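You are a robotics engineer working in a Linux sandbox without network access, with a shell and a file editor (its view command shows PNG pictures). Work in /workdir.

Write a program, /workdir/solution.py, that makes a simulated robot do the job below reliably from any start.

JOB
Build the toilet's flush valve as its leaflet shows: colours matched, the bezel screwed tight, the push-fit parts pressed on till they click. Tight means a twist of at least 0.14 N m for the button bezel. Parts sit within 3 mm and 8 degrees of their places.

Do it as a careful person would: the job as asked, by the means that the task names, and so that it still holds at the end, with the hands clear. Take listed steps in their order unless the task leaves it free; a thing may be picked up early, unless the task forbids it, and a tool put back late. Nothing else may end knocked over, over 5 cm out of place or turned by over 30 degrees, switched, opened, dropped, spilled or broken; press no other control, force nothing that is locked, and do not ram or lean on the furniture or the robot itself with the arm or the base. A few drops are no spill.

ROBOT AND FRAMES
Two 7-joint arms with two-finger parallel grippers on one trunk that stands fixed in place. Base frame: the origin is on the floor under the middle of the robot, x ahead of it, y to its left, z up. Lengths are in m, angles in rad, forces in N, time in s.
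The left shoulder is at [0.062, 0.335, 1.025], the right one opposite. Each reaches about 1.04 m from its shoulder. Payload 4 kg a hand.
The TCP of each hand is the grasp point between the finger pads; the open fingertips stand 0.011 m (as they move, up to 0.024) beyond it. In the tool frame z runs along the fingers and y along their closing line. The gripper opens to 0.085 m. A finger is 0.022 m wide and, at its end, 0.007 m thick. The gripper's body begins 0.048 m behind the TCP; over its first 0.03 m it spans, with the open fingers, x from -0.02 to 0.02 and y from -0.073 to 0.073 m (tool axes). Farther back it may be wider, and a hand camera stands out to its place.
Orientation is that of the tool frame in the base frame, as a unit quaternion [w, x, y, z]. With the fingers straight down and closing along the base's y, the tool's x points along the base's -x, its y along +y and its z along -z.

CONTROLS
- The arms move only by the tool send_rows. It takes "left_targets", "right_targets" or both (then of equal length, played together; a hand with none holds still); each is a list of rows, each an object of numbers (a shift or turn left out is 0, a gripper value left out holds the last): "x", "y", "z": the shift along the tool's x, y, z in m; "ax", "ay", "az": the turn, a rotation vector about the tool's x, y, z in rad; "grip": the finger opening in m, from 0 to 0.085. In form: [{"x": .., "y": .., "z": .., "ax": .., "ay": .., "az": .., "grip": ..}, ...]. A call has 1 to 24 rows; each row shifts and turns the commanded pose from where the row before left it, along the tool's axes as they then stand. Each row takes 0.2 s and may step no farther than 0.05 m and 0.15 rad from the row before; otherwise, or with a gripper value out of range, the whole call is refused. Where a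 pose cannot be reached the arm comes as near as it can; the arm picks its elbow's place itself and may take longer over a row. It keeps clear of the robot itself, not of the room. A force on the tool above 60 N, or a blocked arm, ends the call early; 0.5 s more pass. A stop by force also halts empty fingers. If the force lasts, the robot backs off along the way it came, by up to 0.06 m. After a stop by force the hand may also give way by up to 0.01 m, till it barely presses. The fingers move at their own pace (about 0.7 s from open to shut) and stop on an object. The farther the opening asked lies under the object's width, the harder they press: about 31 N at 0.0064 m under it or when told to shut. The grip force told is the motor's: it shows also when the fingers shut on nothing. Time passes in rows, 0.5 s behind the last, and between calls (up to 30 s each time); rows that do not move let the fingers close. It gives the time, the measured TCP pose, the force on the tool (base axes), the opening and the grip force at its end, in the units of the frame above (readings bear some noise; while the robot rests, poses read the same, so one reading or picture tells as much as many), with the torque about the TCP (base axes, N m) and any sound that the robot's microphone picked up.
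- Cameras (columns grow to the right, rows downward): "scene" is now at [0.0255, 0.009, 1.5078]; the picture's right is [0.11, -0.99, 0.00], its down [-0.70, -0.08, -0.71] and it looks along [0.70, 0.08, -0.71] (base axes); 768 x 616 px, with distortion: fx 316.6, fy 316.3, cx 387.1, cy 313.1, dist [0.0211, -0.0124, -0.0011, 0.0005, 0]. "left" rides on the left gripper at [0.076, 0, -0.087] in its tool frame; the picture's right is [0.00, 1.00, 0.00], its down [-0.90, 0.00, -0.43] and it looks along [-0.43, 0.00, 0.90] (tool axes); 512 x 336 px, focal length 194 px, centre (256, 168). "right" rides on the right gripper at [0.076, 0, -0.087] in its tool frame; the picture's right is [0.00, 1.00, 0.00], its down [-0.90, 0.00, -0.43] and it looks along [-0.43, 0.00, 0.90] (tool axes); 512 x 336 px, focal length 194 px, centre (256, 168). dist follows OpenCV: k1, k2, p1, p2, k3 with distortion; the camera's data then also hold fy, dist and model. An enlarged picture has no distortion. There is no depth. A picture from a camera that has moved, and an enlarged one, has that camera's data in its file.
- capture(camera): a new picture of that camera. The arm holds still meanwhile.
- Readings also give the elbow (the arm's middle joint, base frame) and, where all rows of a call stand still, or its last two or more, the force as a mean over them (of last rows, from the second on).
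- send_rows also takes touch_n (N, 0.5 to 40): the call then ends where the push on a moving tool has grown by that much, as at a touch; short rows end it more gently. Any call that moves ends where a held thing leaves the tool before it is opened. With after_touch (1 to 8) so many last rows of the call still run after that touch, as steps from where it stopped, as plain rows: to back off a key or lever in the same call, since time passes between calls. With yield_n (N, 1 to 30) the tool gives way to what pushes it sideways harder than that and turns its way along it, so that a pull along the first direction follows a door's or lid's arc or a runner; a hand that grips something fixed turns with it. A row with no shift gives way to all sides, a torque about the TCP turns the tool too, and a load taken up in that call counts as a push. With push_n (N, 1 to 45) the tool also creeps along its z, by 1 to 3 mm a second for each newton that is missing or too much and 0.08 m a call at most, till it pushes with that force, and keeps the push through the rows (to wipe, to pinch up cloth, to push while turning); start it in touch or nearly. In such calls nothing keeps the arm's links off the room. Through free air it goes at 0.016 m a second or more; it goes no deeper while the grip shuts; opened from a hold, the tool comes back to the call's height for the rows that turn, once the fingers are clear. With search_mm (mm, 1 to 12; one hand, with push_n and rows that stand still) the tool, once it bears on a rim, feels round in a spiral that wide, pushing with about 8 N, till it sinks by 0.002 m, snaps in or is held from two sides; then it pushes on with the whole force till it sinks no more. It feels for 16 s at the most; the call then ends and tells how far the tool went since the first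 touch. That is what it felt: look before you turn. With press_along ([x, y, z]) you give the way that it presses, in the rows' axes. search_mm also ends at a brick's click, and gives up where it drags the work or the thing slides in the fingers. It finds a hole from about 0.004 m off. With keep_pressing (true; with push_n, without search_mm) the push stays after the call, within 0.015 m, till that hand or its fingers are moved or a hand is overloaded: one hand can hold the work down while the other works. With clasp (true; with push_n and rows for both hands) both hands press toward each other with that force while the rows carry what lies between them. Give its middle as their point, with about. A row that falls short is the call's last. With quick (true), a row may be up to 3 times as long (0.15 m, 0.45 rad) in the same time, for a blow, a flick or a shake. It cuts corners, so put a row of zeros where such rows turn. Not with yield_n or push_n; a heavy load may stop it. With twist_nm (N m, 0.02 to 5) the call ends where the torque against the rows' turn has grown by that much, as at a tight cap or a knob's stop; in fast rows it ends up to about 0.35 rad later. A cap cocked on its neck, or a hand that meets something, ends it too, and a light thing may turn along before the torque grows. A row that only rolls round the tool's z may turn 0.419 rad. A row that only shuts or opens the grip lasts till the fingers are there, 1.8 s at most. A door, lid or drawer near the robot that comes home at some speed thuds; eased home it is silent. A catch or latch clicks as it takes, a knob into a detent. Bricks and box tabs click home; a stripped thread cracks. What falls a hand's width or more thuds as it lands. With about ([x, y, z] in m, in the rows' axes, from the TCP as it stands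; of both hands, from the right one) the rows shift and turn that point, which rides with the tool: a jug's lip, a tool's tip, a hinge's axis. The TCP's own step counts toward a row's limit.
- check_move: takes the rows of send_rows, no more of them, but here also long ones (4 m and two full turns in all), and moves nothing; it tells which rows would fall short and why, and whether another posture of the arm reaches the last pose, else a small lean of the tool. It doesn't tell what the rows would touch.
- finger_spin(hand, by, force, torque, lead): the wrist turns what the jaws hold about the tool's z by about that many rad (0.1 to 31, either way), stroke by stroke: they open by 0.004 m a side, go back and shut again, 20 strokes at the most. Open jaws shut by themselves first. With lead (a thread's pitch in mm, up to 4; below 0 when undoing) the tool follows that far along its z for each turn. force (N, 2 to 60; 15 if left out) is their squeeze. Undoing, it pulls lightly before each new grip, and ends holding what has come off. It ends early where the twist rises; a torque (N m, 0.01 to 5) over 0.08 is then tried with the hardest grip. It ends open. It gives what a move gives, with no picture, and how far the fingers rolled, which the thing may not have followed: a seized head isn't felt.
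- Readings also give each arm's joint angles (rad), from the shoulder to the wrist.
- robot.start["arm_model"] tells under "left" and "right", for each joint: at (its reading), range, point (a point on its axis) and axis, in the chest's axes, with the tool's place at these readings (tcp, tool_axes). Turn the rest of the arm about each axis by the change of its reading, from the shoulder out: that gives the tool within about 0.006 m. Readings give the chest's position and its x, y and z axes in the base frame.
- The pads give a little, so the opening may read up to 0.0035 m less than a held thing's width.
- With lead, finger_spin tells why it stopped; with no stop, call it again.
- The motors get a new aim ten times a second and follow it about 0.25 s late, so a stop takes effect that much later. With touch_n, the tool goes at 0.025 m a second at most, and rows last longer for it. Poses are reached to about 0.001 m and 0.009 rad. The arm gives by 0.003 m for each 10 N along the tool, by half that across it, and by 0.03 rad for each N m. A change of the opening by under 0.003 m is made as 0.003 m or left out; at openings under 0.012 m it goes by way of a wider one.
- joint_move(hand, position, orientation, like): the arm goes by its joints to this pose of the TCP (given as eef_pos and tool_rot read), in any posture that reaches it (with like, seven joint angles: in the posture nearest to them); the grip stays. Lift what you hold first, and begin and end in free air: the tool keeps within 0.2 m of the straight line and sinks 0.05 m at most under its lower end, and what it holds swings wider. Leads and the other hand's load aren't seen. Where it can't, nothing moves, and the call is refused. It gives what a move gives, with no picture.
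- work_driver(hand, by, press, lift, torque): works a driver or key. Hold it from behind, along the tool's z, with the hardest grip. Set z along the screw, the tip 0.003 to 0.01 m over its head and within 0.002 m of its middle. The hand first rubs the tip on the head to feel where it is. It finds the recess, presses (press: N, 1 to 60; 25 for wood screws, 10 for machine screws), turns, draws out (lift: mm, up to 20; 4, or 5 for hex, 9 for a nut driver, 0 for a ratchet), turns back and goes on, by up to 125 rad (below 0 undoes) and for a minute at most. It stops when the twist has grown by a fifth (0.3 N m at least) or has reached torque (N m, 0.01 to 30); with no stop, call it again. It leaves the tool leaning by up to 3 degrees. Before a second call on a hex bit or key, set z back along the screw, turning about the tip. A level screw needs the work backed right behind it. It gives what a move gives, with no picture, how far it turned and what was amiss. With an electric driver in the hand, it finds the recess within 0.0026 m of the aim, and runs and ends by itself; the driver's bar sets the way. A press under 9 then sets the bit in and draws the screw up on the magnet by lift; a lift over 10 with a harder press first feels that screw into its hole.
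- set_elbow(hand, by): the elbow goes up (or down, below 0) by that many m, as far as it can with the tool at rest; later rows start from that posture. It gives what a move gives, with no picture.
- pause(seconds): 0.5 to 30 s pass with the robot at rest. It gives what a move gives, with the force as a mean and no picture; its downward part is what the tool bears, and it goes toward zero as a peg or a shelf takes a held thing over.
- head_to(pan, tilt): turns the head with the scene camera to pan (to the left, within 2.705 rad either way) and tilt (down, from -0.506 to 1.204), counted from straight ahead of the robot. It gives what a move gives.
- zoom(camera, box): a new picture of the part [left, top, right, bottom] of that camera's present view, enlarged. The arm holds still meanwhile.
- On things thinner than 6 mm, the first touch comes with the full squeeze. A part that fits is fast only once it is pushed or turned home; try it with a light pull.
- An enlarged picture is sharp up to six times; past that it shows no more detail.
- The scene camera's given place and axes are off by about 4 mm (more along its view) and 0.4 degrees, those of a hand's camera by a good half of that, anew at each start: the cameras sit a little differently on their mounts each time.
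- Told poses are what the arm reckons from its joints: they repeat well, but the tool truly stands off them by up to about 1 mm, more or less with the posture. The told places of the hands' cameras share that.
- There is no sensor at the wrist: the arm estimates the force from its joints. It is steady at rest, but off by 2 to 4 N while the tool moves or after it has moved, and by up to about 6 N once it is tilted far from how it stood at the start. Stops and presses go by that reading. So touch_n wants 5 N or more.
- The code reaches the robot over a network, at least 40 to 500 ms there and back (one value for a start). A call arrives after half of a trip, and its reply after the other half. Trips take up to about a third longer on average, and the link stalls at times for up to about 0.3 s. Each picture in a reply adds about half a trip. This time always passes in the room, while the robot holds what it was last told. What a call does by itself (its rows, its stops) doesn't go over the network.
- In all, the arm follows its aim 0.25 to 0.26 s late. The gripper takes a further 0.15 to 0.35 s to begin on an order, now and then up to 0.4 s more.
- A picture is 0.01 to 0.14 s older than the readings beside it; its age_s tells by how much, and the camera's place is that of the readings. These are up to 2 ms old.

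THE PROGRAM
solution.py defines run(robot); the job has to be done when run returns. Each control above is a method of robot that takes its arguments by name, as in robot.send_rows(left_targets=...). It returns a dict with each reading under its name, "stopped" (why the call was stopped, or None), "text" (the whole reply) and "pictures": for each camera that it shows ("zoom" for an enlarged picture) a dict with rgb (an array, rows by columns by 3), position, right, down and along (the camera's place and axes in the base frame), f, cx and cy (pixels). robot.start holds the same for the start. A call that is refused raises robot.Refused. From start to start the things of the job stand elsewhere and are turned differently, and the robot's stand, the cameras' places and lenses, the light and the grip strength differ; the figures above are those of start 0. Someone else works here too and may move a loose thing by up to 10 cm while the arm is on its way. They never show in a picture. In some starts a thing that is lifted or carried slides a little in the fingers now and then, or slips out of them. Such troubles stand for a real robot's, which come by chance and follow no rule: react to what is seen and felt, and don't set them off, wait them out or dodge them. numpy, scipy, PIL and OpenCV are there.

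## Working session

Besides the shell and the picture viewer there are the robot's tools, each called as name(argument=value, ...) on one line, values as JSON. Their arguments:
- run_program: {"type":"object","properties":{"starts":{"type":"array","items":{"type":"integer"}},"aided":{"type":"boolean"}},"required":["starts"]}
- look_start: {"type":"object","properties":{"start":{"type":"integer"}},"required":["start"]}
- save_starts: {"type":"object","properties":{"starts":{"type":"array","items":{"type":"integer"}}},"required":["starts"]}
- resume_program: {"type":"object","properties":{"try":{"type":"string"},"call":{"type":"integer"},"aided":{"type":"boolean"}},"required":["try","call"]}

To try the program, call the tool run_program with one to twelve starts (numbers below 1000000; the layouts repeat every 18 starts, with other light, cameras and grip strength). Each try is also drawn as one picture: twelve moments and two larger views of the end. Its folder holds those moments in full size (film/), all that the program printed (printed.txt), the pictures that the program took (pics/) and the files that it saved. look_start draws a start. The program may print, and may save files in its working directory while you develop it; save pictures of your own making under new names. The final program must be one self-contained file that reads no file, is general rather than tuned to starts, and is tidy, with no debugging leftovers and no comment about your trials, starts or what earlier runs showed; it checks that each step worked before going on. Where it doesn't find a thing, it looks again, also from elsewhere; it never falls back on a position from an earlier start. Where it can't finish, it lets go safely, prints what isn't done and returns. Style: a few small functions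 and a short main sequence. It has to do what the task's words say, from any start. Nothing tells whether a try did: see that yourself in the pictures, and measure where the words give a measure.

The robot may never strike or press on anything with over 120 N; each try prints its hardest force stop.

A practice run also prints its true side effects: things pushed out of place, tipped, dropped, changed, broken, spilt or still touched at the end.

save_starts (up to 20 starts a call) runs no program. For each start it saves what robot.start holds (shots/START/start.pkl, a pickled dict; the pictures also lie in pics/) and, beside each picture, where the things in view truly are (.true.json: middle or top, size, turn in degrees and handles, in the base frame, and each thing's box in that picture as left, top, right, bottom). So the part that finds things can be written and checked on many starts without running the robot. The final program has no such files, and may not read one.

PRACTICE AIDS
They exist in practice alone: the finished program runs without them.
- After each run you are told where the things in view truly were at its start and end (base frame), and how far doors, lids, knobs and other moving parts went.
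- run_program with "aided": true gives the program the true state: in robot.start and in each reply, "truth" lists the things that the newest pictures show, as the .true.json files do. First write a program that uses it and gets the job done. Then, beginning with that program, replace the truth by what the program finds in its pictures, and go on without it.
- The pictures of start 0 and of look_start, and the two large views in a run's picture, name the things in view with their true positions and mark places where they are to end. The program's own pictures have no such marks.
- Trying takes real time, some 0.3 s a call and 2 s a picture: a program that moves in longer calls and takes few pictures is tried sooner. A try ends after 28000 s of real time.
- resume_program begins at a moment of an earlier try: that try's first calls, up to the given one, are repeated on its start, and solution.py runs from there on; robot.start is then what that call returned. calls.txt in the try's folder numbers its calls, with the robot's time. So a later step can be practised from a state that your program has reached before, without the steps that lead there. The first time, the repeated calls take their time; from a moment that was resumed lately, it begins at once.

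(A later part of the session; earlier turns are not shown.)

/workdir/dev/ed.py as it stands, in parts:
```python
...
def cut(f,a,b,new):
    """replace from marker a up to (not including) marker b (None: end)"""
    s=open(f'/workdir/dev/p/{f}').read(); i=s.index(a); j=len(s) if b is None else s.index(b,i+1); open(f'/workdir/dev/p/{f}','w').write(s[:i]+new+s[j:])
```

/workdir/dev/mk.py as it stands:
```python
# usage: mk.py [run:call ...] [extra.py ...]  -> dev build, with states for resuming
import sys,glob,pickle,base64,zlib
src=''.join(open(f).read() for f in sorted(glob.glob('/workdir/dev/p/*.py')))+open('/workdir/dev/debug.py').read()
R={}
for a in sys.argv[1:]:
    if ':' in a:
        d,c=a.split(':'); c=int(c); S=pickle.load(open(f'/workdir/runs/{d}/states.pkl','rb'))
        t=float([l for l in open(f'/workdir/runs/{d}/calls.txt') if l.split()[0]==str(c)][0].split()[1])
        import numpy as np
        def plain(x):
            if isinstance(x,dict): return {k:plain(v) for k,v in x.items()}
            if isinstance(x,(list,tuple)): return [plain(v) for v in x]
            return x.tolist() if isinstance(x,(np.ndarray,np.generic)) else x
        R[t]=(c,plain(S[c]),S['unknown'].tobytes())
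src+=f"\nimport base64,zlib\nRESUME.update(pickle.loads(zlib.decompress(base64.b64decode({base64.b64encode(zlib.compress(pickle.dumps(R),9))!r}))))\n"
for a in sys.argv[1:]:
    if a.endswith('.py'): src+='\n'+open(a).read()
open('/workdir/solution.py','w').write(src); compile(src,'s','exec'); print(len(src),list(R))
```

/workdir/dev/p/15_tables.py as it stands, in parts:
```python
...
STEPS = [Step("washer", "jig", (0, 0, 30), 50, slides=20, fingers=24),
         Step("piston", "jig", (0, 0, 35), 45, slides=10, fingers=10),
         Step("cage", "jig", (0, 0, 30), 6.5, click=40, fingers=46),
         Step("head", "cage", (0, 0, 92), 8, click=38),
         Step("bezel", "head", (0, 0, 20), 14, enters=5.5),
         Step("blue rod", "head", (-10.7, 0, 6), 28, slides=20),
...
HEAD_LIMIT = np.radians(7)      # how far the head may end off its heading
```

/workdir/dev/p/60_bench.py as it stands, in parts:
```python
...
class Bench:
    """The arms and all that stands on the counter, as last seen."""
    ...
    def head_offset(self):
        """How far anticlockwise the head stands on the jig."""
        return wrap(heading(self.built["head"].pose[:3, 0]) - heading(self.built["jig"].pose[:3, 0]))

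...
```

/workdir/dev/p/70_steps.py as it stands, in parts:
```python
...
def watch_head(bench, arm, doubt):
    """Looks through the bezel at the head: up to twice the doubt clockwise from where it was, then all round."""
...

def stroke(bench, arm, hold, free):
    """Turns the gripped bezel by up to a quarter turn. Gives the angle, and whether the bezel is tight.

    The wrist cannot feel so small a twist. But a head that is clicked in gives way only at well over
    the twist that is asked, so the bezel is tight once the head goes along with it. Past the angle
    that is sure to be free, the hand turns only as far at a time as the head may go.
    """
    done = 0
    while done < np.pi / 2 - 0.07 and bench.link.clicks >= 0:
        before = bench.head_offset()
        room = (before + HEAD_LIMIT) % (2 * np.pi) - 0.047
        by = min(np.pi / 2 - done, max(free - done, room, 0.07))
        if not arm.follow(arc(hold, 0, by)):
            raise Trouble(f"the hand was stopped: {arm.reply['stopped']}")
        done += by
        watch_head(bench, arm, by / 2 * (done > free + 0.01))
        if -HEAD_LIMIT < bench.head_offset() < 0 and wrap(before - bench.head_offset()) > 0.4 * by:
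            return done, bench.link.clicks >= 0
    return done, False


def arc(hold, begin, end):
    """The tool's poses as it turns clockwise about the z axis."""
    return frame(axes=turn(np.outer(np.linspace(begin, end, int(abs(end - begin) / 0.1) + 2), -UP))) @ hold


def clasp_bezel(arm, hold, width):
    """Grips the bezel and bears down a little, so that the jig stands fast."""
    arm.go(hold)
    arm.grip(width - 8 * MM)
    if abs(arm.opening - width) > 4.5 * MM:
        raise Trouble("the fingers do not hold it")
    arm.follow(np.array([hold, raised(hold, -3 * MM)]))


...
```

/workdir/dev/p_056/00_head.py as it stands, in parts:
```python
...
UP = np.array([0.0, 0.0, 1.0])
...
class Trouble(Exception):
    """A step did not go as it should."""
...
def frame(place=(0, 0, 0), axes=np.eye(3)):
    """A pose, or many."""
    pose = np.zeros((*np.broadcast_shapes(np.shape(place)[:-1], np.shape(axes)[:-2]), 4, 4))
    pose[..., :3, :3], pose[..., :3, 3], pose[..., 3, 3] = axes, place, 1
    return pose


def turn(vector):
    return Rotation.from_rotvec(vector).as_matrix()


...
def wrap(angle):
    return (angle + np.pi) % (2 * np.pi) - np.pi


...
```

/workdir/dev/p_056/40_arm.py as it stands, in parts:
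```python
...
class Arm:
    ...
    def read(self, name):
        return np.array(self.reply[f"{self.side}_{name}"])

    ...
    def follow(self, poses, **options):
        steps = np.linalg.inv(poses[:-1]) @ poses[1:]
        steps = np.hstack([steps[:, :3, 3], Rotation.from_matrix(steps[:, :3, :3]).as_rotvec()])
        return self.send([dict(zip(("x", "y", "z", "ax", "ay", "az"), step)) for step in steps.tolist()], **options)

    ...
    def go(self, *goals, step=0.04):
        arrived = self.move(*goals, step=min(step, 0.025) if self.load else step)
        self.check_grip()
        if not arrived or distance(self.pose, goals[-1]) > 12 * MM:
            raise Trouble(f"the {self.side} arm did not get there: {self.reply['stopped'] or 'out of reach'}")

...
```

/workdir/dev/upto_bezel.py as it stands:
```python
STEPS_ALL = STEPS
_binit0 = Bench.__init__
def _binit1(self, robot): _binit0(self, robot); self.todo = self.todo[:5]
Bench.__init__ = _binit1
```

```bash
cd /workdir; cat > /tmp/e1.py <<'EOF'
exec(open('/workdir/dev/ed.py').read())
cut('70_steps.py','def stroke(','def clasp_bezel(','''def stroke(bench, arm, hold, free):
    """Turns the gripped bezel by up to a quarter turn. Gives the angle, and whether the bezel is tight.

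    The wrist cannot feel so small a twist. But a head that is clicked in gives way only at well over
    the twist that is asked, so the bezel is tight once the head goes along with it. Past the angle
    that is sure to be free, the hand turns in short steps, and only as far as the head may go.
    """
    done = 0
    while done < np.pi / 2 - 0.07 and bench.link.clicks >= 0:
        before = bench.head_offset()
        room = (before + HEAD_LIMIT) % (2 * np.pi) - 0.047
        by = min(np.pi / 2 - done, max(free - done, np.clip(room, 0.05, 0.145)))
        if not arm.follow(arc(hold, 0, by)):
            raise Trouble(f"the hand was stopped: {arm.reply['stopped']}")
        done += by
        watch_head(bench, arm, by / 2 * (done > free + 0.01))
        if -HEAD_LIMIT < bench.head_offset() < -0.035 and wrap(before - bench.head_offset()) > 0.4 * by:
            return done, bench.link.clicks >= 0
    return done, False


def arc(hold, begin, end):
    """The tool's poses, a row apart, as it turns clockwise about the z axis."""
    return frame(axes=turn(np.outer(np.linspace(begin, end, int(abs(end - begin) / 0.146) + 2), -UP))) @ hold


''')
EOF
python /tmp/e1.py; cat /tmp/lg.sh; cat /tmp/sum.py; ls runs | tail -30; grep -n "==\|TROUBLE\|turn " runs/057_start8008/log.txt | sed -n 1,80p | cut -c1-170
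```

```text
#!/bin/bash
# lg.sh run from to
sed -n "/$2/,/${3:-XXXX}/p" /workdir/runs/$1/log.txt | grep -v "SHORT ..s[ct]r\|^  File\|^    [a-z~^ ]*[~^]\|^Trace\|grip<close_on\|lower<take.*tq[-0-9.]* $" | sed "s/{'touch_n': \([0-9.]*\)}/T\1/; s/  */ /g; s/like //; s/ tq[-0-9.]*//; s/; the commanded.*//" | cut -c1-${4:-170}
# compact summary of a run: per step: troubles, worst errors, entries
import sys,glob,re,numpy as np
for f in sorted(glob.glob(f'/workdir/runs/{sys.argv[1]}/log.txt')):
    print('#',f.split('/')[3]); L=open(f).read().split('\n'); out=[]; z=None
    for l in L:
        if 'unwind' in l or 'does not show on its seat' in l or 'ABSENT' in l or ("'look_again']" in l and 'not on the jig' in l) or re.search(r'see_seated.* like 0\.[012]',l): continue
        if l.startswith('=='): out.append('\n '+re.sub(r' cpu.*|call ','',l[3:])+':') if 'ABSENT' not in l else out.append('\n (absent)')
        elif 'TROUBLE' in l: out.append('!!'+re.sub(r"\[.*\] ",'',l.strip()[8:])[:70]+';')
        elif m:=re.search(r'plan ([\d.]+) (\w)\w+ aim\[\s*(\S+)\s+(\S+)',l):
            if float(m[1])>3 or 'RELAY' in l: out.append(f"P{m[1]}{m[2]}{'-relay' if 'RELAY' in l else ''}")
        elif m:=re.search(r'slide_on seated z([\d.]+)',l): z=float(m[1])
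        elif m:=re.search(r'lower<slide_on.* z([\d.]+)',l): out.append(f"in{float(m[1])-z:.1f}")
        elif m:=re.search(r'rise (\S+)',l): out.append(f"r{m[1]}")
        elif m:=re.search(r'pic(\d+) (\w+) (.*) like ([\d.]+) moved \[(.*?)\](?: err\[(.*?)\])?',l):
            e=np.abs(np.array((m[6] or '0').split(),float)).max()
            if float(m[4])<0.4 or e>3: out.append(f"<{m[1]} {m[2]} {m[4]} e{e:.1f}>")
        elif 'stock' in l: out.append('stock'+l[l.index('yaw'):] if 'yaw' in l else l)
        elif any(k in l for k in ('SHORT','FALSE','Error','unwind')): out.append(re.sub(r' +',' ',l.strip())[:70])
        if m:=re.search(r'press<(\w+).*touch_n.: ([\d.]+)',l): out.append(f"{m[1][1]}{float(m[2]):.0f}")
        if 'PRESS' in l: e=l.split()[3:]; k=max(range(len(e)),key=lambda i:float(e[i].split('(')[0])); out.append(l.split()[2][6]+':'+e[k].split('z')[0]+'z'+re.sub('[A-Z, ]','',e[-1].split('z')[-1])+' '+' '.join(re.findall('SNAP|POP|CLICK',l)))
        if m:=re.search(r"heard: (\w+)",l): out.append(m[1].upper())
        if m:=re.search(r"turn (\d+) (free)? ?offset (\S+) true \[(.*?)\]",l): last=f"off{m[3]}[{m[4]}]"; out[:]=[o for o in out if not o.startswith('off')]; out.append(last)
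    t=' '.join(out).split('\n'); print('\n'.join(x[:330] for x in t if len(sys.argv)>2 or re.search('!!|<|P[0-9]|SHORT|POP|off|err|Error|in\\S+ in',x)))
049_start68
049_start70
049_start77
050_start26
050_start32
050_start33
050_start52
050_start84
051_start84
052_start84
053_start33
054_start102
054_start103
054_start104
054_start33
054_start84
055_start1001
055_start2002
055_start3003
055_start4004
055_start5005
056_start10010
056_start6006
056_start7007
056_start8008
056_start9009
057_start8008
058_start9
059_start9
060_start9
5:== washer call 106 cpu 59
22:== piston call 138 cpu 71
39:== cage call 172 cpu 84
57:== head call 212 cpu 98
75:== bezel call 252 cpu 111
96:  TROUBLE 306 ['see_seated', 'inspect', 'inspect'] it does not show on its seat
99:  TROUBLE 311 ['see_seated', 'inspect', 'inspect'] it does not show on its seat
102:  TROUBLE 316 ['see_seated', 'inspect', 'inspect'] it does not show on its seat
103:  TROUBLE 316 ['inspect', 'inspect', 'screw'] it is not on the jig
108:  TROUBLE 385 ['see_seated', 'inspect', 'inspect'] it does not show on its seat
111:  TROUBLE 390 ['see_seated', 'inspect', 'inspect'] it does not show on its seat
116:== bezel call 395 cpu 155
119:  TROUBLE 400 ['see_seated', 'inspect', 'inspect'] it does not show on its seat
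122:  TROUBLE 405 ['see_seated', 'inspect', 'inspect'] it does not show on its seat
127:    turn 0 free offset 6.3 true [137.0, -117.0, -123.0] f[-1.  1.  2.]
128:    turn 90 free offset 6.1 true [46.0, -117.0, -123.0] f[-1.  4.  5.]
129:    turn 90 free offset 6.1 true [-45.0, -117.0, -123.0] f[-3. -1.  6.]
130:    turn 90 free offset 6.1 true [-134.0, -117.0, -123.0] f[-4.  2.  6.]
131:    turn 90 free offset 6.1 true [136.0, -117.0, -123.0] f[-5. -4.  6.]
132:    turn 90 free offset 6.2 true [46.0, -117.0, -123.0] f[-4. -2.  5.]
133:    turn 90 free offset 6.0 true [-44.0, -117.0, -123.0] f[-3. -2.  5.]
134:    turn 90 free offset 6.0 true [-134.0, -117.0, -123.0] f[-4. -5.  6.]
135:    turn 90 free offset 6.0 true [136.0, -117.0, -123.0] f[-4. -4.  4.]
137:    turn 90 free offset 6.5 true [45.0, -116.0, -123.0] f[-3. -1.  7.]
139:    turn 54 free offset 6.6 true [-8.0, -116.0, -123.0] f[-1. -3.  6.]
153:  TROUBLE 496 ['watch_head', 'watch_head', 'stroke'] the head does not show under it
158:== bezel call 565 cpu 190
163:    turn 0 free offset 6.6 true [-19.0, -116.0, -123.0] f[-1.  2.  1.]
164:    turn 90 free offset 6.6 true [-109.0, -116.0, -123.0] f[-6.  0.  7.]
165:    turn 90 free offset 6.6 true [162.0, -116.0, -123.0] f[0. 2. 4.]
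166:    turn 90 free offset 6.4 true [72.0, -116.0, -123.0] f[0. 2. 5.]
167:    turn 11  offset 6.5 true [62.0, -117.0, -123.0] f[-0.  2.  5.]
168:    turn 11  offset 5.1 true [51.0, -118.0, -123.0] f[-0.  3.  6.]
169:    turn 9  offset 2.7 true [41.0, -121.0, -123.0] f[1. 1. 6.]
170:    turn 7  offset -4.0 true [35.0, -127.0, -123.0] f[3. 2. 6.]
```

```bash
cd /workdir; cat dev/p/60_bench.py
```

```text
# ----------------------------------------------------------------------------------- the bench

class Bench:
    """The arms and all that stands on the counter, as last seen."""

    def __init__(self, robot):
        self.link = Link(robot)
        self.arms = [Arm(self.link, side) for side in ("left", "right")]
        self.todo, self.built, self.loose, self.trays, self.missed = list(STEPS), {}, {}, [], []
        self.rows = itertools.cycle([(0.42, 0.45), (0.56, 0.3), (0.67, 0.35)])
        self.floor, self.unknown, self.mishaps, self.tight = None, None, 0, False

    def whim(self, *shape):
        """Small extra costs that make each try after a mishap differ from the one before."""
        return np.random.default_rng(self.mishaps).random(shape) * min(self.mishaps / 2, 2)

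    def things(self, *without):
        return [thing for thing in (*self.built.values(), *self.loose.values())
                if not any(thing is other for other in without)]

    def terrain(self, *without):
        return Terrain(self.floor, self.unknown, self.trays + self.things(*without))

    def seat(self, step):
        """The step's part at its place."""
        onto, jig = self.built[step.onto].pose, self.built["jig"].pose
        axes = jig[:3, :3] @ turn(UP * HEAD_LEAD * (step.part == "head"))
        return Thing(SHAPES[step.part], frame(carry(onto, np.array(step.seat) * MM), axes))

    def head_offset(self):
        """How far anticlockwise the head stands on the jig."""
        return wrap(heading(self.built["head"].pose[:3, 0]) - heading(self.built["jig"].pose[:3, 0]))

    def valve(self):
        """The jig and all that is built on it, as one thing."""
        jig, *parts = self.built.values()
        shapes = [shape.placed(np.linalg.inv(jig.pose) @ part.pose) for part in parts for shape in part.shapes]
        return Thing(JIG + shapes, jig.pose)

    def fittings(self):
        """Points on what stands out of the jig's plate."""
        cloud = self.valve().cloud(8 * MM)
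        return cloud[cloud[:, 2] > self.floor + 22 * MM]

    def see_jig(self, view, screens):
        """Measures where the jig has got to."""
        likely, valve = best_fit([self.valve()], view, [10, 10, 0, 0, 0, 5], [*screens, *self.loose.values()])
        if likely < 0.25:
            raise Trouble("the jig is not where it was seen")
        self.move_jig(valve.pose)

    def move_jig(self, pose):
        """Takes note of the jig's new pose; what is built on it goes along."""
        change = pose @ np.linalg.inv(self.built["jig"].pose)
        self.built = {name: thing.at(change @ thing.pose) for name, thing in self.built.items()}

    def note(self, name, seen):
        """Takes note of a built thing as it was seen: a shift is the whole jig's, a turn is its own."""
        self.move_jig(shifted(self.built["jig"].pose, (seen.pose - self.built[name].pose)[:3, 3]))
        self.built[name] = seen

    def sweep(self):
        """Wide pictures of the whole counter. The hands stay high and end at rest. No sweep is like the last."""
        views = []
        for arm in self.arms:
            arm.grip(0.085)
            for y, (x, lean) in zip(np.arange(0.03, 0.52, 0.06), self.rows):
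                arm.go(arm.with_eye_at([x, y * arm.sign, 1.27], aim(0, lean)))
                views.append(arm.overview())
            arm.go(arm.rest)
            arm.unwind()
            next(self.rows)
        return views

    def get_acquainted(self):
        """Finds the jig, calibrates both hand cameras on it and takes stock."""
        for arm in self.arms:
            arm.move(arm.in_reach(raised(arm.pose, max(1.17 - arm.pose[2, 3], 0))))
        for arm in self.arms[::-1]:
            arm.go(arm.rest)
            arm.unwind()
        views, fits = self.sweep(), []
        survey = Survey(views)
        jig = self.built["jig"] = survey.find_standing(JIG, survey.counter(), range(0, 360, 3), 6)
        self.floor = jig.pose[2, 3]
        for arm in self.arms:
            own = [view for view in views if view.mount is arm.mount and view.holds(jig.cloud()).mean() > 0.7]
            for stance in (0.35, -1.3, 0.55), (0.25, -0.8, 0.1), (0.25, 0.8, 0.1), (0.35, 1.3, 0.55), (0.35, 0, 0.9):
                arm.go(arm.vantage(jig.middle, *stance))
                own.append(arm.look(self.fittings()))
            arm.go(arm.rest)
            arm.unwind()
            fits.append(calibrate(jig, own).pose)
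        self.built["jig"] = jig.at(frame(np.mean(fits, 0)[:3, 3], turn(UP * heading(np.mean(fits, 0)[:3, 0]))))
        self.floor = self.built["jig"].pose[2, 3]
        self.take_stock(views)

    def find_jig_again(self, views):
        """Finds the jig, with all that is built on it, wherever it stands now."""
        self.move_jig(Survey(views).find_standing(self.valve().shapes, self.floor, range(0, 360, 3), 0).pose)

    def take_stock(self, views):
        """Finds the trays, the loose parts and foreign things. Every other time, it skips what misled it twice."""
        survey, self.loose = Survey(views, self.built.values()), {}
        twice = itertools.combinations(self.missed, 2) if self.mishaps % 2 == 0 else ()
        mirages = [one for one, other in twice if np.linalg.norm(one.middle - other.middle) < 10 * MM]
        self.trays = [survey.find_standing(shapes, self.floor, range(-90, 90, 3), 0) for shapes in TRAYS]
        wanted = [step for step in self.todo if step.name not in self.built]
        for step in sorted(wanted, key=lambda step: -len(Thing(SHAPES[step.part], frame()).cloud())):
            likely, part = survey.find_part(step.part, self.floor, self.things() + mirages)
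            if likely > 0.25:
                self.loose[step] = survey.right_way_round(step.part, part)
        known, standing = self.trays + self.things(), [*self.trays, self.built["jig"]]
        foreign = Survey(views, known).foreign(standing, self.floor)
        foreign = foreign[foreign[:, 0] > min(tray.cloud()[:, 0].min() for tray in self.trays)]
        self.unknown = Terrain.unknown(np.concatenate([thing.cloud() for thing in known]), foreign)
        bare = Terrain(self.floor, self.unknown, standing)
        self.loose = {step: bare.settled(part) for step, part in self.loose.items()}

    def plan(self, step):
        """The best way to carry a step's part to its seat, or first to a spot from where that is easier."""
        if step not in self.loose:
            raise Trouble("it is nowhere to be seen")
        name, part, terrain = step.part, self.loose[step], self.terrain(self.loose[step])
        seat = raised(self.seat(step).pose, step.slides * MM)
        putting = efforts(self.arms, grasps(name), seat, terrain, (step.mouth - step.slides + 30) * MM)
        putting += [[poor_view(self.arms[0], name, grasp)] for grasp in grasps(name)]
        taking = efforts(self.arms, grasps(name), part.pose, terrain, 0.06) + self.whim(2, 1, len(SPINS))
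        direct = best_plan(self.arms, name, taking, putting)
        plans = [(direct.cost, direct)]
        for stopover in self.stopovers(name, part, terrain) if direct.cost > 10 else ():
            there = efforts(self.arms, grasps(name), stopover, terrain, 0.06)
            plan = best_plan(self.arms, name, taking, there, stopover)
            onward = best_plan(self.arms, name, there, putting)
            if onward.cost < direct.cost - 4:
                plans.append((plan.cost + onward.cost / 2 + 2, plan))
        cost, plan = min(plans, key=first)
        if not np.isfinite(cost):
            raise Trouble("it is out of reach")
        return plan

    def stopovers(self, name, part, terrain):
        """Poses in which a part may be set down in a tray: standing if it has a foot, lying if it does not stand."""
        yaws = [turn(UP * yaw) for yaw in np.radians(np.arange(0, 360, 45))]
        standing = yaws if name == "head" else [] if "rod" in name else yaws[:1]
        lying = [] if standing and tilt(part.pose) < 0.5 else [yaw @ turn([0, np.pi / 2, 0]) for yaw in yaws]
        spots = itertools.chain(*map(terrain.roomy_spots, self.trays))
        return [shifted(resting(SHAPES[name], axes, 0).pose, spot) for spot in spots for axes in standing + lying]

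    def park(self, arm):
        if not arm.at_rest:
            self.cross(arm, arm.rest)
            arm.unwind()

    def travel(self, arm, goal):
        """Goes to a pose, the other hand being at rest."""
        self.park(next(other for other in self.arms if other is not arm))
        self.cross(arm, goal)

    def cross(self, arm, goal):
        """Goes to a pose by the lowest way that leads well over everything and stays within reach."""
        terrain, cloud, routes = self.terrain(), arm.cloud(), []
        for height in min(arm.pose[2, 3], goal[2, 3]) + np.arange(0, 0.36, 0.02):
            tops = [raised(pose, height - pose[2, 3]) for pose in (arm.pose, goal) if pose[2, 3] < height - MM]
            stops = [*map(arm.in_reach, arm.way([*tops, goal], 0.075)[1:-1]), goal]
            way = arm.way(stops, 0.01)
            spare = np.minimum(0.4 * np.minimum(distance(way, arm.pose), distance(way, goal)), 0.02)
            routes.append((terrain.crowding(raised(way, -spare), cloud).sum() + 8 * height
                           + 20 * max(arm.strain(way).max(), 0.9), stops))
        arm.go(*min(routes, key=first)[1])
```

```bash
cd /workdir; cat > dev/only_bezel.py <<'EOF'
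_acq1 = Bench.get_acquainted
def _acq2(b): _acq1(b); b.todo = [s for s in b.todo if STEPS.index(s) < 5]
Bench.get_acquainted = _acq2
EOF
OMP_NUM_THREADS=1 python dev/mk.py 057_start8008:252 dev/only_bezel.py
```

```text
134289 [509.4]
```

resume_program(try="057_start8008", call=252, aided=true)

```text
start 8008: the program ran to its end; ended at 880 s after 236 calls; force stops 0; side effects: none; picture: runs/061_start8008/film.png
truly, at the start (base frame, m): flush valve outlet middle [0.554, -0.055, 0.876], turned -123.0 degrees; seal washer middle [0.51, 0.15, 0.843], turned -89.0 degrees; lift piston middle [0.574, 0.221, 0.873], turned -165.0 degrees; blue float middle [0.572, -0.377, 0.854], turned -11.0 degrees; blue push rod middle [0.502, -0.509, 0.852], turned 94.0 degrees; green float middle [0.542, -0.31, 0.847], turned -3.0 degrees; green push rod middle [0.55, -0.503, 0.852], turned -71.0 degrees; valve cage middle [0.604, 0.139, 0.882], turned -29.0 degrees; valve head middle [0.524, 0.331, 0.849], turned -70.0 degrees; button bezel middle [0.508, 0.235, 0.841], turned -89.0 degrees; overflow tube middle [0.639, 0.211, 0.879], turned -128.0 degrees; overflow funnel middle [0.63, -0.331, 0.85], turned -99.0 degrees; float stop middle [0.57, -0.234, 0.834], turned -119.0 degrees; float stop middle [0.499, -0.379, 0.838], turned -99.0 degrees; large flush button middle [0.536, -0.421, 0.842], turned -4.0 degrees; small flush button middle [0.575, -0.428, 0.842], turned 155.0 degrees
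truly, at the end (base frame, m): flush valve outlet middle [0.554, -0.055, 0.876], turned -123.0 degrees; lift piston middle [0.553, -0.055, 0.904], turned -180.0 degrees; blue float middle [0.572, -0.377, 0.854], turned -11.0 degrees; blue push rod middle [0.502, -0.509, 0.852], turned 94.0 degrees; green float middle [0.542, -0.31, 0.847], turned -3.0 degrees; green push rod middle [0.55, -0.503, 0.852], turned -71.0 degrees; valve cage middle [0.554, -0.055, 0.908], turned -17.0 degrees; valve head middle [0.555, -0.055, 0.967], turned -127.0 degrees; button bezel middle [0.555, -0.055, 0.979], turned -142.0 degrees; overflow tube middle [0.639, 0.21, 0.879], turned -128.0 degrees; overflow funnel middle [0.63, -0.331, 0.85], turned -99.0 degrees; float stop middle [0.57, -0.234, 0.834], turned -119.0 degrees; float stop middle [0.499, -0.379, 0.838], turned -99.0 degrees; large flush button middle [0.536, -0.421, 0.842], turned -4.0 degrees; small flush button middle [0.575, -0.428, 0.842], turned 155.0 degrees; flush valve leaflet middle [0.572, 0.61, 0.961], turned -91.0 degrees
The valve is built.
MB 231 cpu 20 pics 49 last bezel
```

```bash
cd /workdir; /tmp/lg.sh 061_start8008 "== bezel" | cut -c1-150
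```

```text
== bezel call 256 cpu 1
 plan 2.3 left aim[0.7 0.3 0. ] flaw 0.4 w0.057 
 pic0 look_over bezel 0.71 moved [ 0.2 1.2 -0. ] err[ 0.7 -0.6 -0.3] tilt 0.0/0
 plan 2.3 left aim[0.7 0.3 0. ] flaw 0.4 w0.057 
 pic1 look_over bezel 0.68 moved [-0. -0. -0.] err[ 0.6 -0.7 -0.3] tilt 0.0/0
 pic2 see_load bezel 0.57 moved [ 0.6 0. -0.1] err[ 0.7 -0.6 0.2] tilt 16.4/16
 pic3 see_jig jig 0.53 moved [-0.3 -0.1 -0. ] err[ 0.4 -0.2 0.2] tilt 0.0/0 yaw -122.8/-123.0
 pic4 see_load bezel 0.61 moved [ 0.1 -0.3 -0. ] err[ 0.9 -0.8 -0.3] tilt 1.2/1
 pic4 line_up head 0.65 moved [ 0.4 -0.7 -0. ] err[ 0.8 -0.8 -0.3] tilt 0.0/0 yaw -116.5/-116.0
 slide_on seated z166.8 aim[-0.05 0.29 -0. ] mouth 14
 [283] t566 lower<slide_on T6 z172.9 w57.8 f[-1. 1.6 1.2] TOUCH row 6
 in: True off [-0.1 -0.1 6.1]
 pic5 see_jig jig 0.61 moved [-0.5 0.2 0. ] err[ 0.4 -0.6 0.2] tilt 0.0/0 yaw -122.8/-123.0
 pic6 see_seated bezel 0.68 moved [ 0.1 -0.1 6. ] err[ 0.5 -0.7 -0.3] tilt 0.5/0
 rise 6.0
 [295] t594 lower<screw T6.0 z163.4 w69.3 f[-1.2 1.9 0. ] 
 turn 0 free offset 6.4 true [-132.0, -116.0, -123.0] f[-1. 2. 0.]
 [302] t604 stroke<screw z163.1 w57.1 f[-7.1 -0.9 5.4] heard: pop
 turn 90 free offset 4.8 true [138.0, -118.0, -123.0] f[-7. -1. 5.]
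 [305] t608 grip<screw z163.1 w69.6 f[-0.2 0.5 0.9] heard: snap
 turn 90 free offset 4.8 true [49.0, -118.0, -123.0] f[-2. 2. 7.]
 turn 90 free offset 4.7 true [-41.0, -118.0, -123.0] f[-2. 0. 5.]
 turn 90 free offset 4.6 true [-131.0, -118.0, -123.0] f[-1. 1. 4.]
 turn 90 free offset 4.6 true [140.0, -118.0, -123.0] f[-0. 2. 4.]
 turn 90 free offset 4.6 true [50.0, -118.0, -123.0] f[0. 4. 4.]
 turn 90 free offset 4.6 true [-40.0, -118.0, -123.0] f[-1. 3. 6.]
 SHORT ['clasp_bezel', 'screw'] right [0.7 1.5 4.9] 0.0 [ 0.372 0.67 -0.272 1.094 0.168 1.391 1.824] 
 turn 90 free offset 4.7 true [-129.0, -118.0, -123.0] f[-1. 0. 7.]
 turn 90 free offset 4.7 true [140.0, -118.0, -123.0] f[-2. 1. 6.]
 turn 48 free offset 4.6 true [92.0, -118.0, -123.0] f[0. 2. 4.]
 turn 8 offset 4.8 true [84.0, -118.0, -123.0] f[1. 1. 4.]
 turn 8 offset 4.7 true [76.0, -118.0, -123.0] f[-1. 2. 5.]
 turn 8 offset 4.7 true [67.0, -118.0, -123.0] f[-1. 2. 5.]
 turn 8 offset 4.7 true [59.0, -118.0, -123.0] f[-1. 1. 6.]
 turn 8 offset 4.7 true [51.0, -118.0, -123.0] f[-0. 3. 5.]
 turn 8 offset 4.9 true [42.0, -118.0, -123.0] f[1. 2. 6.]
 turn 8 offset 4.8 true [34.0, -118.0, -123.0] f[2. 2. 5.]
 turn 8 offset 4.9 true [26.0, -118.0, -123.0] f[1. 2. 5.]
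 turn 8 offset 4.9 true [18.0, -118.0, -123.0] f[-0. 2. 6.]
 turn 8 offset 4.8 true [9.0, -118.0, -123.0] f[0. 2. 5.]
 turn 8 offset 4.8 true [1.0, -118.0, -123.0] f[-0. 1. 6.]
 turn 8 offset 4.6 true [-8.0, -118.0, -123.0] f[-2. 2. 7.]
 turn 8 offset 4.6 true [-16.0, -118.0, -123.0] f[-1. 1. 6.]
 turn 8 offset 4.7 true [-24.0, -118.0, -123.0] f[-1. 1. 7.]
 turn 8 offset 4.7 true [-32.0, -118.0, -123.0] f[-0. 2. 6.]
 turn 7 offset 4.6 true [-39.0, -118.0, -123.0] f[-2. 1. 6.]
 turn 8 offset 4.8 true [-48.0, -118.0, -123.0] f[1. 3. 5.]
 turn 8 offset 4.8 true [-56.0, -118.0, -123.0] f[0. 2. 6.]
 turn 8 offset 4.8 true [-64.0, -118.0, -123.0] f[2. 3. 6.]
 turn 8 offset 5.0 true [-73.0, -118.0, -123.0] f[0. 3. 5.]
 turn 8 offset 4.8 true [-81.0, -118.0, -123.0] f[1. 2. 7.]
 turn 8 offset 4.7 true [-89.0, -118.0, -123.0] f[-1. 2. 6.]
 turn 8 offset 4.7 true [-97.0, -118.0, -123.0] f[-3. 2. 7.]
 turn 8 offset 4.7 true [-106.0, -118.0, -123.0] f[-2. 1. 7.]
 turn 8 offset 4.6 true [-114.0, -118.0, -123.0] f[-2. 1. 6.]
 turn 8 offset 4.3 true [-122.0, -118.0, -123.0] f[-3. 1. 6.]
 turn 7 offset 3.6 true [-129.0, -119.0, -123.0] f[-2. 1. 6.]
 turn 8 offset 1.4 true [-137.0, -121.0, -123.0] f[1. 2. 7.]
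 turn 6 offset -4.4 true [-143.0, -127.0, -123.0] f[1. 1. 6.]
 pic47 see_jig jig 0.53 moved [-1. 0.8 -0. ] err[ 0.8 -0.9 0.2] tilt 0.0/0 yaw -122.4/-123.0
 pic48 see_seated bezel 0.69 moved [0.3 0.1 0.1] err[ 0.1 -0.8 -0.2] tilt 0.7/0
 rise 0.1
```

```bash
cd /workdir; OMP_NUM_THREADS=1 python dev/mk.py dev/upto_bezel.py
```

```text
92938 []
```

run_program(starts=[2002,3003,5005,9009,52], aided=true)

```text
start 2002: the program ran to its end; ended at 827 s after 500 calls; force stops 0; side effects: none; picture: runs/062_start2002/film.png
truly, at the start (base frame, m): flush valve outlet middle [0.619, 0.052, 0.876], turned 85.0 degrees; seal washer middle [0.568, 0.269, 0.843], turned -87.0 degrees; lift piston middle [0.69, 0.328, 0.873], turned -56.0 degrees; blue float middle [0.595, -0.251, 0.854], turned -116.0 degrees; blue push rod middle [0.687, -0.343, 0.852], turned -50.0 degrees; green float middle [0.58, -0.131, 0.843], turned -137.0 degrees; green push rod middle [0.519, -0.318, 0.852], turned 12.0 degrees; valve cage middle [0.643, 0.449, 0.861], turned -54.0 degrees; valve head middle [0.559, 0.438, 0.849], turned -87.0 degrees; button bezel middle [0.548, 0.35, 0.841], turned -93.0 degrees; overflow tube middle [0.645, 0.26, 0.879], turned -81.0 degrees; overflow funnel middle [0.65, -0.136, 0.846], turned -105.0 degrees; float stop middle [0.596, -0.191, 0.838], turned 14.0 degrees; float stop middle [0.658, -0.227, 0.838], turned -147.0 degrees; large flush button middle [0.638, -0.394, 0.842], turned -114.0 degrees; small flush button middle [0.559, -0.314, 0.842], turned -67.0 degrees
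truly, at the end (base frame, m): flush valve outlet middle [0.619, 0.052, 0.876], turned 85.0 degrees; seal washer middle [0.619, 0.051, 0.86], turned 177.0 degrees; lift piston middle [0.619, 0.052, 0.904], turned -77.0 degrees; blue float middle [0.595, -0.251, 0.854], turned -116.0 degrees; blue push rod middle [0.687, -0.343, 0.852], turned -50.0 degrees; green float middle [0.58, -0.131, 0.843], turned -137.0 degrees; green push rod middle [0.519, -0.318, 0.852], turned 12.0 degrees; valve cage middle [0.619, 0.052, 0.908], turned 91.0 degrees; valve head middle [0.618, 0.052, 0.967], turned 80.0 degrees; button bezel middle [0.618, 0.052, 0.979], turned -118.0 degrees; overflow tube middle [0.589, 0.232, 0.854], turned -42.0 degrees; overflow funnel middle [0.65, -0.136, 0.846], turned -105.0 degrees; float stop middle [0.596, -0.191, 0.838], turned 14.0 degrees; float stop middle [0.658, -0.227, 0.838], turned -147.0 degrees; large flush button middle [0.638, -0.394, 0.842], turned -114.0 degrees; small flush button middle [0.559, -0.314, 0.842], turned -67.0 degrees
The valve is built.
MB 469 cpu 142 pics 107 last bezel

start 3003: the program ran to its end; ended at 725 s after 484 calls; force stops 0; side effects: none; picture: runs/062_start3003/film.png
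truly, at the start (base frame, m): flush valve outlet middle [0.717, 0.112, 0.876], turned -169.0 degrees; seal washer middle [0.663, 0.368, 0.843], turned -91.0 degrees; lift piston middle [0.766, 0.452, 0.873], turned -91.0 degrees; blue float middle [0.714, -0.168, 0.854], turned 178.0 degrees; blue push rod middle [0.729, -0.307, 0.852], turned -77.0 degrees; green float middle [0.693, -0.11, 0.847], turned -88.0 degrees; green push rod middle [0.615, -0.253, 0.852], turned -86.0 degrees; valve cage middle [0.768, 0.537, 0.882], turned -91.0 degrees; valve head middle [0.666, 0.538, 0.849], turned -91.0 degrees; button bezel middle [0.664, 0.453, 0.841], turned -91.0 degrees; overflow tube middle [0.765, 0.367, 0.879], turned -91.0 degrees; overflow funnel middle [0.757, -0.106, 0.85], turned -88.0 degrees; float stop middle [0.673, -0.042, 0.834], turned -5.0 degrees; float stop middle [0.649, -0.17, 0.838], turned -44.0 degrees; large flush button middle [0.684, -0.297, 0.842], turned 70.0 degrees; small flush button middle [0.744, -0.257, 0.842], turned 158.0 degrees
truly, at the end (base frame, m): flush valve outlet middle [0.718, 0.113, 0.876], turned -171.0 degrees; seal washer middle [0.718, 0.112, 0.86], turned -144.0 degrees; lift piston middle [0.718, 0.112, 0.904], turned -117.0 degrees; blue float middle [0.714, -0.168, 0.854], turned 178.0 degrees; blue push rod middle [0.729, -0.307, 0.852], turned -77.0 degrees; green float middle [0.693, -0.11, 0.847], turned -88.0 degrees; green push rod middle [0.615, -0.253, 0.852], turned -86.0 degrees; valve cage middle [0.718, 0.113, 0.908], turned -98.0 degrees; valve head middle [0.719, 0.113, 0.967], turned -173.0 degrees; button bezel middle [0.719, 0.113, 0.979], turned -53.0 degrees; overflow tube middle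 [0.765, 0.367, 0.879], turned -88.0 degrees; overflow funnel middle [0.757, -0.106, 0.85], turned -88.0 degrees; float stop middle [0.673, -0.042, 0.834], turned -5.0 degrees; float stop middle [0.649, -0.17, 0.838], turned -44.0 degrees; large flush button middle [0.684, -0.297, 0.842], turned 70.0 degrees; small flush button middle [0.744, -0.257, 0.842], turned 158.0 degrees
The valve is built.
MB 477 cpu 119 pics 105 last bezel

start 5005: the program ran to its end; ended at 864 s after 481 calls; force stops 0; side effects: none; picture: runs/062_start5005/film.png
truly, at the start (base frame, m): flush valve outlet middle [0.603, -0.017, 0.876], turned 100.0 degrees; seal washer middle [0.571, 0.212, 0.843], turned -93.0 degrees; lift piston middle [0.652, 0.269, 0.873], turned 178.0 degrees; blue float middle [0.669, -0.31, 0.854], turned -90.0 degrees; blue push rod middle [0.674, -0.453, 0.852], turned -166.0 degrees; green float middle [0.681, -0.185, 0.843], turned 37.0 degrees; green push rod middle [0.523, -0.268, 0.852], turned -109.0 degrees; valve cage middle [0.691, 0.386, 0.882], turned 146.0 degrees; valve head middle [0.567, 0.395, 0.849], turned 62.0 degrees; button bezel middle [0.576, 0.297, 0.841], turned -93.0 degrees; overflow tube middle [0.673, 0.206, 0.879], turned -93.0 degrees; overflow funnel middle [0.674, -0.248, 0.85], turned -90.0 degrees; float stop middle [0.561, -0.201, 0.834], turned 82.0 degrees; float stop middle [0.592, -0.288, 0.838], turned -67.0 degrees; large flush button middle [0.531, -0.386, 0.842], turned 30.0 degrees; small flush button middle [0.631, -0.353, 0.842], turned -50.0 degrees
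truly, at the end (base frame, m): flush valve outlet middle [0.603, -0.016, 0.876], turned 100.0 degrees; seal washer middle [0.603, -0.017, 0.86], turned -153.0 degrees; lift piston middle [0.603, -0.016, 0.904], turned 113.0 degrees; blue float middle [0.669, -0.31, 0.854], turned -90.0 degrees; blue push rod middle [0.674, -0.453, 0.852], turned -166.0 degrees; green float middle [0.681, -0.185, 0.843], turned 37.0 degrees; green push rod middle [0.523, -0.268, 0.852], turned -109.0 degrees; valve cage middle [0.603, -0.016, 0.908], turned 145.0 degrees; valve head middle [0.604, -0.016, 0.967], turned 98.0 degrees; button bezel middle [0.604, -0.016, 0.979], turned -101.0 degrees; overflow tube middle [0.673, 0.206, 0.879], turned -93.0 degrees; overflow funnel middle [0.674, -0.248, 0.85], turned -90.0 degrees; float stop middle [0.561, -0.201, 0.834], turned 82.0 degrees; float stop middle [0.592, -0.288, 0.838], turned -67.0 degrees; large flush button middle [0.531, -0.386, 0.842], turned 30.0 degrees; small flush button middle [0.631, -0.353, 0.842], turned -50.0 degrees
The valve is built.
MB 480 cpu 122 pics 103 last bezel

start 9009: the program ran to its end; ended at 724 s after 481 calls; force stops 0; side effects: none; picture: runs/062_start9009/film.png
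truly, at the start (base frame, m): flush valve outlet middle [0.603, 0.029, 0.876], turned 73.0 degrees; seal washer middle [0.572, 0.279, 0.843], turned -89.0 degrees; lift piston middle [0.674, 0.365, 0.873], turned -89.0 degrees; blue float middle [0.596, -0.268, 0.854], turned 12.0 degrees; blue push rod middle [0.689, -0.273, 0.852], turned -118.0 degrees; green float middle [0.609, -0.2, 0.847], turned -90.0 degrees; green push rod middle [0.544, -0.38, 0.852], turned 107.0 degrees; valve cage middle [0.685, 0.438, 0.86], turned 45.0 degrees; valve head middle [0.571, 0.449, 0.849], turned -89.0 degrees; button bezel middle [0.563, 0.367, 0.841], turned 87.0 degrees; overflow tube middle [0.674, 0.28, 0.879], turned -89.0 degrees; overflow funnel middle [0.672, -0.22, 0.85], turned -28.0 degrees; float stop middle [0.552, -0.215, 0.838], turned -90.0 degrees; float stop middle [0.589, -0.131, 0.834], turned 116.0 degrees; large flush button middle [0.675, -0.399, 0.842], turned -79.0 degrees; small flush button middle [0.611, -0.375, 0.842], turned -114.0 degrees
truly, at the end (base frame, m): flush valve outlet middle [0.604, 0.029, 0.876], turned 73.0 degrees; seal washer middle [0.604, 0.028, 0.86], turned -87.0 degrees; lift piston middle [0.604, 0.029, 0.904], turned -135.0 degrees; blue float middle [0.596, -0.268, 0.854], turned 12.0 degrees; blue push rod middle [0.689, -0.273, 0.852], turned -118.0 degrees; green float middle [0.609, -0.2, 0.847], turned -90.0 degrees; green push rod middle [0.544, -0.38, 0.852], turned 107.0 degrees; valve cage middle [0.604, 0.029, 0.908], turned 78.0 degrees; valve head middle [0.604, 0.029, 0.967], turned 69.0 degrees; button bezel middle [0.604, 0.029, 0.979], turned 70.0 degrees; overflow tube middle [0.674, 0.28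, 0.879], turned -88.0 degrees; overflow funnel middle [0.672, -0.22, 0.85], turned -28.0 degrees; float stop middle [0.552, -0.215, 0.838], turned -90.0 degrees; float stop middle [0.589, -0.131, 0.834], turned 116.0 degrees; large flush button middle [0.675, -0.399, 0.842], turned -79.0 degrees; small flush button middle [0.611, -0.375, 0.842], turned -114.0 degrees
The valve is built.
MB 471 cpu 130 pics 105 last bezel

start 52: the program ran to its end; ended at 752 s after 480 calls; force stops 0; side effects: none; picture: runs/062_start52/film.png
truly, at the start (base frame, m): flush valve outlet middle [0.554, -0.055, 0.876], turned -123.0 degrees; seal washer middle [0.51, 0.15, 0.843], turned -89.0 degrees; lift piston middle [0.574, 0.221, 0.873], turned -165.0 degrees; blue float middle [0.572, -0.377, 0.854], turned -11.0 degrees; blue push rod middle [0.502, -0.509, 0.852], turned 94.0 degrees; green float middle [0.542, -0.31, 0.847], turned -3.0 degrees; green push rod middle [0.55, -0.503, 0.852], turned -71.0 degrees; valve cage middle [0.604, 0.139, 0.882], turned -29.0 degrees; valve head middle [0.524, 0.331, 0.849], turned -70.0 degrees; button bezel middle [0.508, 0.235, 0.841], turned -89.0 degrees; overflow tube middle [0.639, 0.211, 0.879], turned -128.0 degrees; overflow funnel middle [0.63, -0.331, 0.85], turned -99.0 degrees; float stop middle [0.57, -0.234, 0.834], turned -119.0 degrees; float stop middle [0.499, -0.379, 0.838], turned -99.0 degrees; large flush button middle [0.536, -0.421, 0.842], turned -4.0 degrees; small flush button middle [0.575, -0.428, 0.842], turned 155.0 degrees
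truly, at the end (base frame, m): flush valve outlet middle [0.554, -0.054, 0.876], turned -123.0 degrees; seal washer middle [0.555, -0.054, 0.86], turned -133.0 degrees; lift piston middle [0.554, -0.054, 0.904], turned 122.0 degrees; blue float middle [0.572, -0.377, 0.854], turned -11.0 degrees; blue push rod middle [0.502, -0.509, 0.852], turned 94.0 degrees; green float middle [0.542, -0.31, 0.847], turned -3.0 degrees; green push rod middle [0.55, -0.503, 0.852], turned -71.0 degrees; valve cage middle [0.554, -0.054, 0.908], turned -116.0 degrees; valve head middle [0.554, -0.055, 0.967], turned -126.0 degrees; button bezel middle [0.554, -0.055, 0.979], turned -148.0 degrees; overflow tube middle [0.639, 0.211, 0.879], turned -128.0 degrees; overflow funnel middle [0.63, -0.331, 0.85], turned -99.0 degrees; float stop middle [0.57, -0.234, 0.834], turned -119.0 degrees; float stop middle [0.499, -0.379, 0.838], turned -99.0 degrees; large flush button middle [0.536, -0.421, 0.842], turned -4.0 degrees; small flush button middle [0.575, -0.428, 0.842], turned 155.0 degrees
The valve is built.
MB 482 cpu 126 pics 104 last bezel
```

```bash
cd /workdir; python /tmp/sum.py "062_*"; for s in 2002 3003 5005 9009 52; do echo $s; grep "turn " runs/062_start$s/log.txt | tail -4 | cut -c1-90; done; cat runs/055_start2002/printed.txt
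```

```text
# 062_start2002
stockyaw 85.3/85.0 ['cage err[ 0.5 -0.9 -0.3] tilt 90.5/90'] 
 cage 172: P0.0l-relay P0.0l-relay in2.3 i:28(-4,4)z-1.3 SNAP r-0.0 
 bezel 270: in6.3 r6.2 POP SNAP off-4.8[-118.0, 80.0, 85.0] r0.1
# 062_start3003
 bezel 253: in6.1 r6.0 <64 watch_head 0.15 e2.9> <64 watch_head 0.07 e2.2> <64 watch_head 0.04 e1.1> <64 watch_head 0.04 e1.1> <64 watch_head 0.06 e3.9> <64 watch_head 0.08 e1.9> <64 watch_head 0.06 e3.6> <64 watch_head 0.04 e1.1> <64 watch_head 0.03 e2.2> <64 watch_head 0.08 e3.8> <64 watch_head 0.20 e3.6> <66 watch_head 0.19 e
# 062_start5005
 head 212: P3.7l P3.7l in1.2 i:21(-3,-0)z-2.4 SNAP r-0.1 
 bezel 253: in6.0 r6.0 POP SNAP off-2.5[-101.0, 98.0, 100.0] r0.5
# 062_start52
 bezel 251: in6.0 r6.2 POP SNAP off-2.8[-148.0, -126.0, -123.0] r0.1
# 062_start9009
stockyaw 73.4/73.0 ['cage err[-1.9 -0.1  0.5] tilt 90.1/90'] 
 bezel 250: in6.5 POP SNAP r6.0 off-4.7[70.0, 68.0, 73.0] r0.1
2002
    turn 7  offset 5.0 true [-99.0, 90.0, 85.0] f[ 4. -2.  6.]
    turn 8  offset 3.7 true [-108.0, 89.0, 85.0] f[ 2. -0.  3.]
    turn 8  offset -1.5 true [-115.0, 83.0, 85.0] f[0. 0. 4.]
    turn 3  offset -4.8 true [-118.0, 80.0, 85.0] f[ 1. -0.  3.]
3003
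    turn 8  offset 7.7 true [-33.0, -161.0, -169.0] f[-2.  2.  3.]
    turn 8  offset 6.9 true [-41.0, -162.0, -169.0] f[-1.  2.  1.]
    turn 8  offset -0.3 true [-49.0, -169.0, -171.0] f[-2.  0.  2.]
    turn 4  offset -4.2 true [-53.0, -173.0, -171.0] f[-1.  0.  4.]
5005
    turn 8  offset 3.9 true [-82.0, 104.0, 100.0] f[-4. -2.  4.]
    turn 8  offset 2.4 true [-90.0, 103.0, 100.0] f[-1. -0.  4.]
    turn 7  offset 0.0 true [-97.0, 100.0, 100.0] f[-2. -1.  4.]
    turn 4  offset -2.5 true [-101.0, 98.0, 100.0] f[-2. -1.  4.]
9009
    turn 7  offset 4.9 true [90.0, 78.0, 73.0] f[-0. -1.  5.]
    turn 8  offset 3.3 true [82.0, 76.0, 73.0] f[-2.  0.  3.]
    turn 8  offset 0.7 true [75.0, 74.0, 73.0] f[-2. -2.  1.]
    turn 5  offset -4.7 true [70.0, 68.0, 73.0] f[-2. -2.  3.]
52
    turn 8  offset 6.3 true [-126.0, -116.0, -123.0] f[-1. -4.  3.]
    turn 7  offset 5.3 true [-133.0, -117.0, -123.0] f[ 0. -3.  4.]
    turn 8  offset 3.3 true [-140.0, -119.0, -123.0] f[-1. -2.  5.]
    turn 8  offset -2.8 true [-148.0, -126.0, -123.0] f[-0.  0.  4.]
stop of the blue float: it is not where it was seen
The valve is built.
```

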